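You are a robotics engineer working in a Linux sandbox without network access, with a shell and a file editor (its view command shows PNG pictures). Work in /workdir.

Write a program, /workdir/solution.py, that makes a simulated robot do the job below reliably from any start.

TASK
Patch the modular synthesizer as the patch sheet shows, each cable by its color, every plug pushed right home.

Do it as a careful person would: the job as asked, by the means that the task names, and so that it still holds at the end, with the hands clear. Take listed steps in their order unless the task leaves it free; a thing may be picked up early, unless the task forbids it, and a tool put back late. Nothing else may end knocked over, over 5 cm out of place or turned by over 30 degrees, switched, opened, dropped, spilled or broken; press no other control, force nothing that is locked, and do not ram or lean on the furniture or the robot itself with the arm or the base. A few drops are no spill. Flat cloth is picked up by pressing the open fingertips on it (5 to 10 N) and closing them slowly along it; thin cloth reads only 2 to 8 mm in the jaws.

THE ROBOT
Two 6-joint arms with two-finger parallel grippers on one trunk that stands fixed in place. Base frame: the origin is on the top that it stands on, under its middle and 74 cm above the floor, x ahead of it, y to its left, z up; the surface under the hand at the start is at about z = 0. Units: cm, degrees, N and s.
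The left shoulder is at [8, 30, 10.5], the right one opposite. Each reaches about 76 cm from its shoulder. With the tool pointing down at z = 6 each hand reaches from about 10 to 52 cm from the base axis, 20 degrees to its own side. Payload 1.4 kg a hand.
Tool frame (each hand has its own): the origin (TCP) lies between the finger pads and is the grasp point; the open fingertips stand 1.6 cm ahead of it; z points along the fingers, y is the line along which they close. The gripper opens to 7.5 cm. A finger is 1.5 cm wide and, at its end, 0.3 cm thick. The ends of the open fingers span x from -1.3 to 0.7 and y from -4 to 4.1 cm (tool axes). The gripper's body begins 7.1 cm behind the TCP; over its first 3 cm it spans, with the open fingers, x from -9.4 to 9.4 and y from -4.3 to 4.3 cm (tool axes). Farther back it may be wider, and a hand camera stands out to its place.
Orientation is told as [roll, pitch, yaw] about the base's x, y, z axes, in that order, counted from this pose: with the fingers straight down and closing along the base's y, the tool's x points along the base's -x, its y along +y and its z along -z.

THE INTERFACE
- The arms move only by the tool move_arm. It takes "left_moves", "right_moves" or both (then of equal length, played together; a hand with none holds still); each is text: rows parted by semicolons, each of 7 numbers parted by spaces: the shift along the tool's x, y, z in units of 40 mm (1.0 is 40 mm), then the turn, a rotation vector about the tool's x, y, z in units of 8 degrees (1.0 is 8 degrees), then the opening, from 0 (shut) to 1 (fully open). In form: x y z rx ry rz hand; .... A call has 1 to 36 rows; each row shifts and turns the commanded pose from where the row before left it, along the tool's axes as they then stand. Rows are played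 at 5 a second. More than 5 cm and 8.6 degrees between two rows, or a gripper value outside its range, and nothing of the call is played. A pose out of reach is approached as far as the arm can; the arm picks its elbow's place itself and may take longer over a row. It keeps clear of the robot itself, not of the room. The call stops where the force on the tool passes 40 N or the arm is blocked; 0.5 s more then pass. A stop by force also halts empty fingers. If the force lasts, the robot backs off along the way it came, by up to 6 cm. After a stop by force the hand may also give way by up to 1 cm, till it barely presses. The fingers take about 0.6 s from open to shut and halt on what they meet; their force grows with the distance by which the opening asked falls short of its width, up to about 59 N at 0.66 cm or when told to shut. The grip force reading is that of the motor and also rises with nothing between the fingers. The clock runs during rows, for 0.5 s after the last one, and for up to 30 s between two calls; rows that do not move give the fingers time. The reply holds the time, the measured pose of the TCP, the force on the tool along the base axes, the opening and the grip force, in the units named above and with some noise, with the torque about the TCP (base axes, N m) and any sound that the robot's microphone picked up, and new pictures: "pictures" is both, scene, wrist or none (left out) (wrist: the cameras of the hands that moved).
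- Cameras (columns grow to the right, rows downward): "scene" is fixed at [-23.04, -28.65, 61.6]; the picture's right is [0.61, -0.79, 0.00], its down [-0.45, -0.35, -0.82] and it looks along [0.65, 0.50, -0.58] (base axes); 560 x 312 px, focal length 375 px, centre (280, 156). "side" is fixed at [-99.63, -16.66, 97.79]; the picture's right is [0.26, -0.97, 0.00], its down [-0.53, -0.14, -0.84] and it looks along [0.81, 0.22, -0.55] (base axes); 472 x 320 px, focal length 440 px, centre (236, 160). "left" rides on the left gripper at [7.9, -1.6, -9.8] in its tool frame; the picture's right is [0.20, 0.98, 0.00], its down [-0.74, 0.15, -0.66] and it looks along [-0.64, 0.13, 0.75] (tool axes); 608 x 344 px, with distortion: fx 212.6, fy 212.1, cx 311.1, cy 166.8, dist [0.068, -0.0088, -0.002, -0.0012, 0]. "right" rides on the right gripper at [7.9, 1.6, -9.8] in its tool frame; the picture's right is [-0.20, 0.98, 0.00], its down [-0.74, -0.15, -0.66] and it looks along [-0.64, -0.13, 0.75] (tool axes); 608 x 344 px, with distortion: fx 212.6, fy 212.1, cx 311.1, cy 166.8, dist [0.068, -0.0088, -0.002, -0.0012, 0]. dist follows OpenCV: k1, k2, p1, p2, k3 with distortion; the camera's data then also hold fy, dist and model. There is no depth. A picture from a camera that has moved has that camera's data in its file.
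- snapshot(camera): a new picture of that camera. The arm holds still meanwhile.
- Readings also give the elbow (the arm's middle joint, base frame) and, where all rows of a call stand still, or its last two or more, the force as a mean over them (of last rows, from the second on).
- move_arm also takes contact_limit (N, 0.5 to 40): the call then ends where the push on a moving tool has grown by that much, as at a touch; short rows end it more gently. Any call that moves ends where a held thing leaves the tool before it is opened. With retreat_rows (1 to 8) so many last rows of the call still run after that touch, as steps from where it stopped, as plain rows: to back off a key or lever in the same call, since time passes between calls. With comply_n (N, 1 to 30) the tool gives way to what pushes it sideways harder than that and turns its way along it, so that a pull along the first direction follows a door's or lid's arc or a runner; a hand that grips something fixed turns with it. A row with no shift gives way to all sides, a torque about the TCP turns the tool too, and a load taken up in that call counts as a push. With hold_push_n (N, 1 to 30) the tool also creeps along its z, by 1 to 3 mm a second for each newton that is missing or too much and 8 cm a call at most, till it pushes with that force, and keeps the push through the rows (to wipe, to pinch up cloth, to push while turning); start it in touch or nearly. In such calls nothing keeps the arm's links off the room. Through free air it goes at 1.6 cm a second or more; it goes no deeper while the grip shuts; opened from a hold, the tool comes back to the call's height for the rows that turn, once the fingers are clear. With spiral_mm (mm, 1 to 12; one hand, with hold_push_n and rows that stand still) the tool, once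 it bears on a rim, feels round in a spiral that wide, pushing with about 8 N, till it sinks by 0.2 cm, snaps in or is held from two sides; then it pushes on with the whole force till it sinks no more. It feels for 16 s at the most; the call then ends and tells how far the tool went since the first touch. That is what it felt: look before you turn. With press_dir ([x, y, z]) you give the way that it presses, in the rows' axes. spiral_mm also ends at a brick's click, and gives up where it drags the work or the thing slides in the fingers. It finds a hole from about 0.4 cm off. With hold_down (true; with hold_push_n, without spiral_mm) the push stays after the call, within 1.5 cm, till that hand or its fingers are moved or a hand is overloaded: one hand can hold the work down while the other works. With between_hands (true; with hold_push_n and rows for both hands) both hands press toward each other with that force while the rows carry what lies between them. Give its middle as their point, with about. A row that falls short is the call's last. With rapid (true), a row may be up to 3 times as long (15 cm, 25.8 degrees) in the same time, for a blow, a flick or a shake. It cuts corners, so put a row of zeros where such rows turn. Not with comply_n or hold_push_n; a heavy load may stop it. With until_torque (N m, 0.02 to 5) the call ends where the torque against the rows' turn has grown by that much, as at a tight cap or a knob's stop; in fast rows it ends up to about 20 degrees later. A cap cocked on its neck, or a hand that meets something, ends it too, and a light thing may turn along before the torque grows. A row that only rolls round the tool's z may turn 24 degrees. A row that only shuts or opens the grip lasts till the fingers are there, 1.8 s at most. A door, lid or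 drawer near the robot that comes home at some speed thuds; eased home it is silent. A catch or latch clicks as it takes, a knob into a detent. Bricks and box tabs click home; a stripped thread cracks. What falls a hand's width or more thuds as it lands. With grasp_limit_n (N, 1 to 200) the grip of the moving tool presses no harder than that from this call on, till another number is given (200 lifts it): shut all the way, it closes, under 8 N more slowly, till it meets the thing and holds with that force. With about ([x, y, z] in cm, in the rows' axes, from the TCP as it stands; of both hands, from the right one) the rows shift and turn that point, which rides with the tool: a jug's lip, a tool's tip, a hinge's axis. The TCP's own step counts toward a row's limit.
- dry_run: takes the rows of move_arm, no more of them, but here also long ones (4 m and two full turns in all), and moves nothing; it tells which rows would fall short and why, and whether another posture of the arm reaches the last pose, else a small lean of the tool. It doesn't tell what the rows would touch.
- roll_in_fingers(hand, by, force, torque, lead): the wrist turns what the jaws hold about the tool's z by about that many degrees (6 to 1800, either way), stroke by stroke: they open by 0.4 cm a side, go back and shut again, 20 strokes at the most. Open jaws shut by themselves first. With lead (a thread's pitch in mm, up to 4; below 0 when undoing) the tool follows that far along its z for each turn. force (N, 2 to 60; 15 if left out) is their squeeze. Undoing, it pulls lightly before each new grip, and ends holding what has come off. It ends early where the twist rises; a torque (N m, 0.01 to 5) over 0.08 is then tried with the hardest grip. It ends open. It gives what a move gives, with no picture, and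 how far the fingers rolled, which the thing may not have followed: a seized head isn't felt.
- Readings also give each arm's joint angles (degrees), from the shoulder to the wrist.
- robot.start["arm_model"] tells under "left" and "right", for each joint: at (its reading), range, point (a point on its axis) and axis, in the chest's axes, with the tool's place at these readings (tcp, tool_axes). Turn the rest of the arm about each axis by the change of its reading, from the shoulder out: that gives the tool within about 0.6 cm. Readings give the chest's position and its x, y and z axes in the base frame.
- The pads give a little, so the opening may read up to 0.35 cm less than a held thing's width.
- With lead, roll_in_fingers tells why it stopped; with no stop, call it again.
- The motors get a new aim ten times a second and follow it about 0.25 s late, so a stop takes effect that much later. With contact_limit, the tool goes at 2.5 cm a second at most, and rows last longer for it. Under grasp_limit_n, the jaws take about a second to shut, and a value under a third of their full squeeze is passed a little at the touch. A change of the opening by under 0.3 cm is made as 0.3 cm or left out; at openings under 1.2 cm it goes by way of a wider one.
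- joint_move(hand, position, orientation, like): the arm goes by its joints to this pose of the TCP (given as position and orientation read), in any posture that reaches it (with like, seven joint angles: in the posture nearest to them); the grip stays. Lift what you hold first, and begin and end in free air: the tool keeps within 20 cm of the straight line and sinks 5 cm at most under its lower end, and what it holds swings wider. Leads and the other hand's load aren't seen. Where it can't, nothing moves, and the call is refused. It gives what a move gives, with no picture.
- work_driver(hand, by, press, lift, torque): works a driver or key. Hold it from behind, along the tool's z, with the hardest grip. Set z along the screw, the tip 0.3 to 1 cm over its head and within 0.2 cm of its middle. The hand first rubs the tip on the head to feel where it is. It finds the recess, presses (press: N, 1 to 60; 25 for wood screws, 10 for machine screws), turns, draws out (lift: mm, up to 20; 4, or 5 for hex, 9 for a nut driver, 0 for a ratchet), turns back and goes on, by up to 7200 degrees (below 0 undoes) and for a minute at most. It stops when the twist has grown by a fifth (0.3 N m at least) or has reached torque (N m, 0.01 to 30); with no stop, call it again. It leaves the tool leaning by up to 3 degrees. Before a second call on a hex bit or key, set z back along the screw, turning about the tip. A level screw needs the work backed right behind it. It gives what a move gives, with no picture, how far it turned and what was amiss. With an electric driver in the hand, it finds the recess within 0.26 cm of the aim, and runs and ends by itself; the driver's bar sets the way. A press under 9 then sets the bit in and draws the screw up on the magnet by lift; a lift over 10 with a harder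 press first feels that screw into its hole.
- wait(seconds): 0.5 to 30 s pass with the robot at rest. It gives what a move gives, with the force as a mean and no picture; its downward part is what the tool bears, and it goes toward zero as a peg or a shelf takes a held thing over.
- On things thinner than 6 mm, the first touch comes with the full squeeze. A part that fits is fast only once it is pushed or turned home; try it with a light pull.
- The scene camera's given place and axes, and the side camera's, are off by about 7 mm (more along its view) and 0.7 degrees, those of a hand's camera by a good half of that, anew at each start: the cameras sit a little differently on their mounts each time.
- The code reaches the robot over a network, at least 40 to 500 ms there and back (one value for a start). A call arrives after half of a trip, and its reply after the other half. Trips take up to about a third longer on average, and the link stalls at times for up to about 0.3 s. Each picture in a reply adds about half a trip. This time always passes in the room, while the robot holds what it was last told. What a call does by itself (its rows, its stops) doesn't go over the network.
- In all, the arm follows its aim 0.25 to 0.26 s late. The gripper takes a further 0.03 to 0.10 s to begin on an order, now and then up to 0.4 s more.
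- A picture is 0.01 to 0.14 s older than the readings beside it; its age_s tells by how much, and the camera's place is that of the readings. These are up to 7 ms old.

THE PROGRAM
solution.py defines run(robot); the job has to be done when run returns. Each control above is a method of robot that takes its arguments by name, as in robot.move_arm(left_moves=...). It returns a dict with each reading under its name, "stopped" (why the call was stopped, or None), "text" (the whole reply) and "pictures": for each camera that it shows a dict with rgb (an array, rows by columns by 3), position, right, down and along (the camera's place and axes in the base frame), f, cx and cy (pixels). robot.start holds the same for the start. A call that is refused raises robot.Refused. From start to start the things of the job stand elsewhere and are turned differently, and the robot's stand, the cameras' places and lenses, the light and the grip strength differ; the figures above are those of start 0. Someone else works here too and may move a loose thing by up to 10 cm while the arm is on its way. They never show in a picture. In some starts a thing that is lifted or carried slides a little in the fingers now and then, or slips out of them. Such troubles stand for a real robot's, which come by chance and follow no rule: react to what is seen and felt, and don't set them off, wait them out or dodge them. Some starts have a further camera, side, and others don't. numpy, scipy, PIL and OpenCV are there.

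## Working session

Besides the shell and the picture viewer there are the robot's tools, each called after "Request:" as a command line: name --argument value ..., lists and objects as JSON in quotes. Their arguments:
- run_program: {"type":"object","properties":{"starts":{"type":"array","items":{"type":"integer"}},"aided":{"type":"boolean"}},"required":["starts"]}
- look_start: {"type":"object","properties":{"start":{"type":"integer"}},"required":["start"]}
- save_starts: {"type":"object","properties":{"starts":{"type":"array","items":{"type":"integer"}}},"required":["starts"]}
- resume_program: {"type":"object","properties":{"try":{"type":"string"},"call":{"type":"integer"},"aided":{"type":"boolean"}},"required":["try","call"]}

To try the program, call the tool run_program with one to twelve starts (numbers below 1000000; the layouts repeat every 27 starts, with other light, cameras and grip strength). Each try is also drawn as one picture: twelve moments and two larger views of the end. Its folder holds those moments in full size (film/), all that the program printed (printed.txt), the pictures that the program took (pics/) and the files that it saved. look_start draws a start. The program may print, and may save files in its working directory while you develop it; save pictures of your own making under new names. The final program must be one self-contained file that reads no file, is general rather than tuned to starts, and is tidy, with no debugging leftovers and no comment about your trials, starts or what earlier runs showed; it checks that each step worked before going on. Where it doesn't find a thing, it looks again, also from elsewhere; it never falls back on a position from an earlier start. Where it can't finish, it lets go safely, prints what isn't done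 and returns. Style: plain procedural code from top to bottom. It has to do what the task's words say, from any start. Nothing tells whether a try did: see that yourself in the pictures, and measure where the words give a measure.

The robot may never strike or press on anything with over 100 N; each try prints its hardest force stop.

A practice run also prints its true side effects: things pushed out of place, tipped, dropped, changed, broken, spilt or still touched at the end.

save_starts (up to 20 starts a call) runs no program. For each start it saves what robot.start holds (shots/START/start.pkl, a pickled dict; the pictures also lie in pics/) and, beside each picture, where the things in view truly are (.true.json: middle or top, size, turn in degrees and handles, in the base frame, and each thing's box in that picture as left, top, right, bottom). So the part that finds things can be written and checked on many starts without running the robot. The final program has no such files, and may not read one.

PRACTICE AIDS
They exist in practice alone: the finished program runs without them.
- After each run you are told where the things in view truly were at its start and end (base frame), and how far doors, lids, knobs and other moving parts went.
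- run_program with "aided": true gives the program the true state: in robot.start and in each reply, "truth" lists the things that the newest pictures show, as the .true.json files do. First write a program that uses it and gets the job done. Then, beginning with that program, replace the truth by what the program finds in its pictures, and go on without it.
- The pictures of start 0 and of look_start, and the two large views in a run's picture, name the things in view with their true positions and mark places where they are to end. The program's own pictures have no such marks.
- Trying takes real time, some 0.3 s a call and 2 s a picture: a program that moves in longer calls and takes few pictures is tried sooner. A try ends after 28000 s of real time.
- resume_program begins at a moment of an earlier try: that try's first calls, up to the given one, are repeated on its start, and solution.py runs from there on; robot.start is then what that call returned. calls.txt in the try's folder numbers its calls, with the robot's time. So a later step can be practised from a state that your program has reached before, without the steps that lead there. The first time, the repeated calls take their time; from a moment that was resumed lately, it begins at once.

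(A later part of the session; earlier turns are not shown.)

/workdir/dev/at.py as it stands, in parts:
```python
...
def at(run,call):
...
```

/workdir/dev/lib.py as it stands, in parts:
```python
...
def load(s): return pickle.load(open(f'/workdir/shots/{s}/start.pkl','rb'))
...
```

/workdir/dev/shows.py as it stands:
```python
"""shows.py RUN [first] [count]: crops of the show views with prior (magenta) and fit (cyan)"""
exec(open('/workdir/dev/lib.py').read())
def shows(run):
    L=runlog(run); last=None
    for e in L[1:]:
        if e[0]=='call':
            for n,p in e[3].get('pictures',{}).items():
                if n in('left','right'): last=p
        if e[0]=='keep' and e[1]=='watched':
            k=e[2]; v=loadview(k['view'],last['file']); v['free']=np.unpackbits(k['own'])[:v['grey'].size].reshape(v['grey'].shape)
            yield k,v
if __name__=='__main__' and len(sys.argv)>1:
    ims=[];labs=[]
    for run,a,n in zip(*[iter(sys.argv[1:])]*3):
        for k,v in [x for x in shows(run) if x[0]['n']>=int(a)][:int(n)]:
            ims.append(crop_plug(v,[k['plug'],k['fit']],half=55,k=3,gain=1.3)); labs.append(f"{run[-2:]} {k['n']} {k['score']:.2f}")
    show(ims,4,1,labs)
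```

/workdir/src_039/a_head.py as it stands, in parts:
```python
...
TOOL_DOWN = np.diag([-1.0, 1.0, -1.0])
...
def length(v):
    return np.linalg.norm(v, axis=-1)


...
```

```bash
cd /workdir && cat dev/hooks.py && cat dev/build.py && cat dev/ed.py && cat dev/t72.py && cat dev/t71.py
```

```text
# ======== hooks
def _truth(colour):
    T=world.reply.get('truth') or []
    T=T.get('things',[]) if isinstance(T,dict) else T
    return [(t['centre'],t['yaw'],t.get('tilt')) for t in T if t['name']==colour+' plug']
def _short(x):
    if isinstance(x,SimpleNamespace) and hasattr(x,'slant'): return f'<{x.arm.name} s{x.slant:.0f} t{angle_between(x.R[:,2],-UP):.0f} c{x.cost:.1f} {x.plug}>'
    if isinstance(x,SimpleNamespace): return getattr(x,'name',None) or f'<{x.arm.name} {x.slant:.0f} c{x.cost:.1f} {x.plug}>'
    if isinstance(x,dict): return ('view'+('+' if 'marks' in x else '-')) if 'rgb' in x else 'dict'
    if isinstance(x,(list,tuple)): return '['+' '.join(_short(y) for y in x[:6])+']'
    if isinstance(x,(float,np.floating)): return f'{x:.2f}'
    if isinstance(x,np.ndarray) and x.size>12: return f'array{x.shape}'
    return str(x)
def _hook(name,extra=None):
    if name not in globals(): return
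    f=globals()[name]
    def g(*a,**k):
        try: r=f(*a,**k)
        except RuntimeError as e: note(name,_short(a),'RAISED',e); raise
        note(name,_short(a),'->',_short(r),*(extra(r,*a,**k) if extra else ())); return r
    globals()[name]=g
def _sum(): return dict(state=world.state.copy(),filled=dict(world.filled))
def _k_see(r,arm): keep('see',arm=arm.name,p=r['p'],R=r['R'],marks='marks' in r,held=arm.held,width=arm.width,pose=true_pose(arm),**_sum()); return ()
_see0=see
def see(arm):
    before=hand_camera(arm); r=_see0(arm); _k_see(r,arm)
    note('   see',arm.name,len(r['marks'][0]) if 'marks' in r else '-',r['p']-before['p'],f"{length(turn_of(r['R']@before['R'].T)):.2f}"); return r
for _n in ('calibrate','choose_grasp','find_plugs','insert','plug_in','connect','push_in','regrip','rake','read_sheet','seat_depth','back_off','park','refind_panel'): _hook(_n)
_hook('locate',lambda r,c,*k:(_truth(c),))
_hook('lay_down',lambda r,a,*k:(world.last_seen[a.colour],_truth(a.colour)))
_hook('take',lambda r,g,c:(g.arm.held,g.arm.width))
_hook('check_held',lambda r,a:(a.held,_truth(a.colour)))
def _rel(a,t):
    d=unit(true_pose(a)[1][:,2]*[1,1,0]); j=min(JACK_UV,key=lambda j:length(jack_place(j)-t)); m=tip_of(a)-jack_place(j); return np.array([m@d,m@np.cross(UP,d),m[2]])
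_hook('set_down',lambda r,a,t,*k,**kk:('rel',_rel(a,t),_tilt(a).split(' ht')[0],[x for x in _truth(a.colour) if length(np.array(x[0])-t)<7]))
_hook('refit_plug'); _hook('find_jack'); _hook('panel_near',lambda r,v,p:(r-p if r is not None else '',)); _hook('emptied'); _hook('close_on',lambda r,a,*k:(a.held,a.width,_tilt(a)))
_size0,_adjusted0,_LASTFIT=size_up,adjusted,[0,0,0,0]
def adjusted(view,*a):
    r=_adjusted0(view,*a); _LASTFIT[:]=r,view,a[1],a[2]
    if len(a[2])==3 and view['name']!=_HOLDER[0].name if _HOLDER[0] else False: _sized(_HOLDER[0])
    return r
_HOLDER=[None]
def size_up(arm,*a):
    _HOLDER[0]=arm
    try: return _size0(arm,*a)
    except RuntimeError as e: note('size_up RAISED',e); raise
    finally: _HOLDER[0]=None
def _sized(arm):
    (fit,score),view,plug,changes=_LASTFIT; T=_truth(arm.colour); t=min(T,key=lambda t:length(np.array(t[0])-fit[:3])) if T else None; p,R=true_pose(arm)
    keep('watched',n=_ncalls(),view={k:view[k] for k in('name','p','R','lens')},own=np.packbits(view['free']),pose=(p,R),width=arm.width,plug=plug,changes=changes,fit=fit,score=score,truth=t,colour=arm.colour,arm=arm.name,balance=dict(world.balance),**_sum())
    face=np.cross(plug[3:],R[:,1]); d=fit[:3]-plug[:3]
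    note('   watched',f'{score:.2f} slant {slant_of(np.r_[0,0,0,plug[3:]@R]):.0f}->{slant_of(np.r_[0,0,0,fit[3:]@R]):.1f} along {d@plug[3:]:.2f} face {d@face:.2f} tilt {angle_between(fit[3:],-UP):.0f}/{t[2] if t else 0}')
_SNAPS={}
def _ncalls(): return sum(1 for e in _LOG if e[0]=='call')+_BASE[0]
def _plain(x):
    if x is LEFT or x is RIGHT: return ('arm',x.name)
    if isinstance(x,(list,tuple)) and any(isinstance(y,dict) for y in x): return None
    return x if not isinstance(x,SimpleNamespace) else None
def _snapper(name):
    if name not in globals(): return
    f=globals()[name]
    def g(*a,**k):
        w={n:v for n,v in vars(world).items() if n not in('robot','reply')}; w['search_views']=[]
        _SNAPS.setdefault(_ncalls(),_pk.dumps((name,[_plain(x) for x in a],w,vars(LEFT),vars(RIGHT)))); note('>>',name,_short(a)); return f(*a,**k)
    globals()[name]=g
for _n in ('connect','plug_in','insert','inspect'): _snapper(_n)
_dump0=dump
def dump(): _dump0(); _pk.dump(_SNAPS,open('snaps.pkl','wb'))
def restore(robot,run_name,call):
    name,a,w,l,r=_pk.loads(_pk.load(open(f'/workdir/runs/{run_name}/snaps.pkl','rb'))[call])
    vars(world).update(w); vars(LEFT).update(l); vars(RIGHT).update(r); world.robot=robot; world.reply=dict(robot.start,pictures={}); _BASE[0]=call; note('RESUMED',call)
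    if 'clock' in robot.start: take_reply(world.reply)
    else: take_reply(robot.wait(seconds=0.5))
    return [(LEFT if x[1]=='left' else RIGHT) if isinstance(x,tuple) and x[0]=='arm' else x for x in a]
def _tilt(arm):
    p,R=true_pose(arm); T=_truth(arm.colour)
    if not T: return ''
    c,y,t=min(T,key=lambda t:length(np.array(t[0])-p)); d=np.radians(y-90-azimuth_of(np.cross(R[:,1],UP)))
    way=np.r_[heading(y-90)[:2]*math.sin(math.radians(t)),-math.cos(math.radians(t))]@R
    return f"z{c[2]} al{t*np.cos(d):.0f} sd{t*np.sin(d):.0f} ht{angle_between(R[:,2],-UP):.0f} slant{math.degrees(math.atan2(way[0],way[2])):.0f}/{math.degrees(math.atan2(arm.held[3],arm.held[5])) if arm.held is not None else 0:.0f} w{arm.width} F{world.reply[arm.name+'_contact_force'][2]:.0f} g{world.reply[arm.name+'_grip_force']:.0f}"
def _brief(name):
    f=globals()[name]
    def g(arm,*a,**k):
        b=_tilt(arm)
        try: r=f(arm,*a,**k)
        except RuntimeError as e: note('##',name,b,'RAISED',e); raise
        note('##',name,b,'=>',_tilt(arm)); return r
    globals()[name]=g
for _n in ('bear','take_anew','push_in','regrip'): _brief(_n)
import sys,glob
parts=[open(f).read() for f in sorted(glob.glob('/workdir/src/[a-y]_*.py'))]
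main=sys.argv[1] if len(sys.argv)>1 else 'final'
if main=='final': txt=''.join(parts)+open('/workdir/src/z_run.py').read()
else: txt=''.join(parts)+open(main).read()+open('/workdir/dev/wrap.py').read()+''.join(open(f).read() for f in sys.argv[2:])
open('/workdir/solution.py','w').write(txt.rstrip()+'\n'); compile(txt,'s','exec'); print(len(txt.split('\n')),'lines')
def sub(p,a,b):
    p='/workdir/src/'+p; s=open(p).read(); assert s.count(a)==1,(p,a,s.count(a)); open(p,'w').write(s.replace(a,b))
def cut(p,a,b,new):
    p='/workdir/src/'+p; s=open(p).read(); i=s.index(a); j=s.index(b,i) if b else len(s); open(p,'w').write(s[:i]+new+s[j:])
import sys; sys.argv=sys.argv[:1]
exec(open('/workdir/dev/shows.py').read())
import os
world.dice=np.random.default_rng(0)
def measure(k,view,spreads,follow):
    (p,R),plug=k['pose'],k['plug']; face=np.cross(plug[3:],R[:,1])
    near=finger_shapes(k['width'],np.sign((view['p']-p)@R[:,1])); shift=np.zeros(3); fit=plug
    for spread in spreads:
        view['free']=k['base']*uncovered(view,[p+shift+s@R.T for s in near])
        fit,score=adjusted(view,k['colour'],fit,[shifting(spread*plug[3:]),shifting(spread*face),tilting(spread/3*face if spread<.3 else .2*face)])
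        shift=follow*(fit-plug)[:3]
    return fit,score
res=[]
for d in sorted(glob.glob('/workdir/runs/039_start*')):
    if d.endswith('26') or d.endswith('19'): continue
    run=os.path.basename(d); S=pickle.load(open(d+'/snaps.pkl','rb')); snap(run,min(S))
    for k,v in shows(run):
        if not k['truth'] or length(np.array(k['truth'][0])-k['fit'][:3])>4: continue
        set_state(k['state']); world.balance=k['balance']; h=LEFT if v['name']=='left' else RIGHT
        palm=np.column_stack(grid((-4,1.2),np.linspace(-4.7,4.7,7),(-6.,-8.5)))
        k['base']=uncovered(dict(v,p=h.mount[0],R=h.mount[1]),[palm,*finger_shapes(.3,1),*finger_shapes(.3,-1)])
        r=[(k['fit'],k['score']),measure(k,v,(.6,),0),measure(k,v,(.6,.25),.7),measure(k,v,(.6,.25),1)]
        res.append((run[-2:],k['n'],k['colour'],k['truth'][2],[(angle_between(f[3:],-UP),s) for f,s in r]))
pickle.dump(res,open('res72.pkl','wb'))
for white in (False,True):
    A=np.array([[(t-r[3],s) for t,s in r[4]] for r in res if (r[2]=='white')==white and r[3]>8]); print('white',white,len(A))
    for j in range(4):
        ok=A[:,j,1]>.45; e=np.abs(A[ok,j,0]); print(j,'pass',ok.sum(),'med',np.median(e).round(2),'>3:',(e>3).sum(),'>6:',(e>6).sum(),'| .3-.45',np.abs(A[(A[:,j,1]>.3)&~ok,j,0]).round(0),'low',(A[:,j,1]<=.3).sum())
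exec(open('/workdir/dev/at.py').read())
at('039_start25',737); arm=RIGHT; arm.held=np.array([-0.73,0.1,2.05,0.94,0,0.34]); arm.gap=0
print(arm.q,true_pose(arm)[0],arm.parked,LEFT.parked,LEFT.q,arm.taken_as.round(2))
def travel(arm,goals,picture=False):
    print('goals',len(goals)); 
    for g in goals[:4]:
        print(g,clearance(arm,g,arm.width,[]),plan_path(arm,true_joints(arm),g) is not None)
    raise RuntimeError
costs={a.name: insertion_costs(a,('in',9)) for a in ARMS}; print(costs)
try: lay_down(arm,costs)
except RuntimeError: pass
```

```bash
cd /workdir/dev && cat at.py && cat t70.py && timeout 500 python3 t70.py 2>&1 | tail -20 | cut -c1-260; cat wrap.py | head -50
```

```text
"""at(run,call): restores the state nearest before a call and takes that call's readings"""
exec(open('/workdir/dev/lib.py').read())
import re
def at(run,call):
    S=pickle.load(open(f'/workdir/runs/{run}/snaps.pkl','rb')); snap(run,max(k for k in S if k<=call))
    L=runlog(run); m=re.search(r'RESUMED (\d+)',open(f'/workdir/runs/{run}/notes.txt').readline()); n=int(m.group(1)) if m else 0; last=None
    for e in L[1:]:
        if e[0]=='call':
            n+=1
            if n>call: break
            if 'clock' in e[3]: last=e
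        if e[0]=='keep' and e[1]=='see': set_state(e[2]['state']); world.filled=e[2]['filled']
    st=world.state.copy(); take_reply(dict(last[3],pictures={})); set_state(st); return last
def seen(run,call):
    """the hand view of a call, as see() returned it"""
    at(run,call); n=0
    for e in runlog(run)[1:]:
        if e[0]=='call': n+=1; last=e[3] if e[3].get('pictures') else last if n>1 else None
        if e[0]=='keep' and e[1]=='see' and n==call:
            k=e[2]; arm=LEFT if k['arm']=='left' else RIGHT; arm.width=k['width']; world.reply['pictures']={arm.name:withrgb(last['pictures'][arm.name])}
            return dict(hand_view(arm),p=k['p'],R=k['R'])
exec(open('/workdir/dev/at.py').read())
# sink statistics: truth, calibrated, raw
import os
out=[]
for d in sorted(glob.glob('/workdir/runs/03[89]_start*')):
    if d.endswith('t26'): continue
    L=[e for e in pickle.load(open(d+'/log.pkl','rb'))[1:] if e[0]=='call']; prev=None
    for l in open(d+'/notes.txt'):
        if '] set_down' in l and 'rel' in l:
            n=int(re.match(r'\[(\d+)',l)[1]); a=re.search(r'set_down \[(\w+)',l)[1]; est=float(re.search(r'rel \[([^\]]*)\]',l)[1].split()[2]); z=re.search(r'\] z(\S+) al',l)
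            r=L[n-1][3]
            if 'clock' not in r or not z: prev=None; continue
            R=Rotation.from_euler('xyz',r[a+'_orientation'],degrees=True).as_matrix()@TOOL_DOWN
            raw=(np.array(r[a+'_position'])+R@[2.3,0,2.6])[2]; now=np.array([float(z[1]),est,raw])
            if prev is not None: out.append((d[-2:],n,*(prev-now)))
            prev=now
        elif '] find_jack' in l or 'RAISED' in l: prev=None
A=np.array([o[2:] for o in out]); sunk=A[:,0]>0.15
print(len(A),sunk.sum())
for k,n in((1,'est'),(2,'raw')): print(n,'sunk',np.percentile(A[sunk,k],[0,1,5,20,50,95]),'not',np.percentile(A[~sunk,k],[1,5,50,95,99,100]))
for o in out:
    if (o[2]>0.15)!=(o[3]>0.2) or (o[2]>0.15)!=(o[4]>0.15): print(o[:2],np.array(o[2:]),end='; ')
480 192
est sunk [0.1  0.1  0.13 0.37 0.44 0.74] not [-0.14 -0.11  0.    0.07  0.15  0.47]
raw sunk [0.06 0.07 0.12 0.36 0.45 0.75] not [-0.14 -0.09  0.    0.07  0.12  0.19]
('11', 148) [0.2  0.12 0.07]; ('12', 536) [0.1  0.16 0.19]; ('15', 36) [0.2  0.1  0.08]; ('16', 188) [0.2  0.15 0.17]; ('16', 256) [0.2  0.11 0.06]; ('16', 447) [0.2  0.1  0.06]; ('t9', 388) [0.2  0.17 0.13]; ('23', 256) [0.2 0.1 0.1]; ('25', 388) [0.2  0.1  0

# ======== dev wrapper
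import pickle as _pk, time as _tm, traceback as _tb, os as _os
np.set_printoptions(suppress=True, precision=2, linewidth=200)
_LOG = []
_OUT = [None]
_BASE = [0]
def note(*a):
    if _OUT[0] is None: _OUT[0] = open('notes.txt', 'w')
    print(f'[{sum(1 for e in _LOG if e[0] == "call")+_BASE[0]} t{world.reply.get("clock",0):.0f}]', *a, file=_OUT[0], flush=True)
def keep(tag, **k): _LOG.append(('keep', tag, k))
class _Proxy:
    def __init__(s, r): s.r = r; s.start = r.start; s.Refused = r.Refused; _LOG.append(('start', r.start))
    def __getattr__(s, n):
        def f(**k):
            try: r = getattr(s.r, n)(**k)
            except s.r.Refused as e:
                _LOG.append(('call', n, k, {'refused': str(e)})); note('REFUSED', n, e); raise
            c = dict(r); c['pictures'] = {a: {x: y for x, y in p.items() if x != 'rgb'} for a, p in r.get('pictures', {}).items()}
            if 'truth' in c: c['truth'] = [{x: t.get(x) for x in ('name', 'centre', 'yaw', 'tilt')} for t in c['truth'] if 'plug' in t['name'] or 'synth' in t['name']]
            c['text'] = c.get('text', '')[:0]
            _LOG.append(('call', n, k, c))
            if r.get('stopped') or 'out of reach' in r.get('text',''): note('STOP', r['stopped'], [l for l in r['text'].split('\n') if 'out of reach' in l])
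            if r.get('heard'): note('heard', r['heard'])
            return r
        return f
def dump(): _pk.dump(_LOG, open('log.pkl', 'wb'))
_run = run
def run(robot):
    t = _tm.process_time()
    try: _run(_Proxy(robot))
    except Exception:
        note(_tb.format_exc()); print('CRASH', _tb.format_exc()[-150:])
    dump(); print('cpu', round(_tm.process_time() - t), 'calls', sum(1 for e in _LOG if e[0] == 'call'))
```

```bash
cd /workdir/dev && cat > t73.py <<'EOF'
exec(open('/workdir/dev/at.py').read())
# raw tip miss during push_in, relative to the state after stand_up
out=[]
for d in sorted(glob.glob('/workdir/runs/039_start*')):
    if d.endswith('t26') or d.endswith('t19'): continue
    LL=pickle.load(open(d+'/log.pkl','rb'))[1:]
    L=[e for e in LL if e[0]=='call']
    lines=open(d+'/notes.txt').read().split('\n')
    for i,l in enumerate(lines):
        if '] push_in [' in l:
            n=int(re.match(r'\[(\d+)',l)[1]); a=re.search(r'push_in \[(\w+)',l)[1]
            k=n-1
            while k>0 and L[k][2].get('grasp_limit_n')!=30: k-=1
            e=k
            while k>0 and L[k][2].get('grasp_limit_n')==30: k-=1
            k+=1
            def tip(r):
                R=Rotation.from_euler('xyz',r[a+'_orientation'],degrees=True).as_matrix()@TOOL_DOWN
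                return np.array(r[a+'_position'])+R@[1.2,0,3.4]
            if 'clock' not in L[k][3]: continue
            t0=tip(L[k][3]); seq=[(round(float(length((tip(c[3])-t0)[:2])),1),round(float((t0-tip(c[3]))[2]),1)) for c in L[k+1:e+1] if 'clock' in c[3]]
            snap_=any('snap' in str(c[3].get('heard')) for c in L[k:e+1])
            out.append((d[-2:],n,snap_,'RAISED' in l,seq))
import collections
print(len(out),collections.Counter((o[2],len(o[4])) for o in out))
A=np.array([s for o in out if o[2] for s in o[4]]); print(np.percentile(A,[0,5,50,95,99,100],axis=0).T)
for o in out:
    if not o[2]: print(o)
EOF
timeout 500 python3 t73.py 2>&1 | tail -20 | cut -c1-220
```

```text
101 Counter({(True, 3): 52, (True, 2): 31, (True, 4): 10, (False, 4): 5, (False, 1): 3})
[[0.   0.1  0.3  0.71 1.   1.1 ]
 [0.2  0.3  0.6  1.3  2.14 2.7 ]]
('22', 384, False, False, [(0.0, 0.0)])
('22', 462, False, False, [(0.2, 0.3), (0.4, 0.5), (1.0, 1.2), (0.3, 0.3)])
('23', 58, False, False, [(0.0, -0.0)])
('25', 99, False, False, [(0.4, 0.4), (0.7, 0.6), (1.1, 1.2), (0.2, 0.3)])
('25', 353, False, False, [(0.3, 0.3), (0.6, 0.5), (1.0, 1.1), (0.2, 0.2)])
('27', 775, False, True, [(0.2, 0.3), (0.7, 0.9), (1.1, 1.8), (0.3, 0.8)])
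('37', 201, False, False, [(0.1, 0.0)])
('41', 61, False, True, [(4.5, 3.3), (7.2, 5.7), (8.6, 7.0), (8.5, 7.0)])
```

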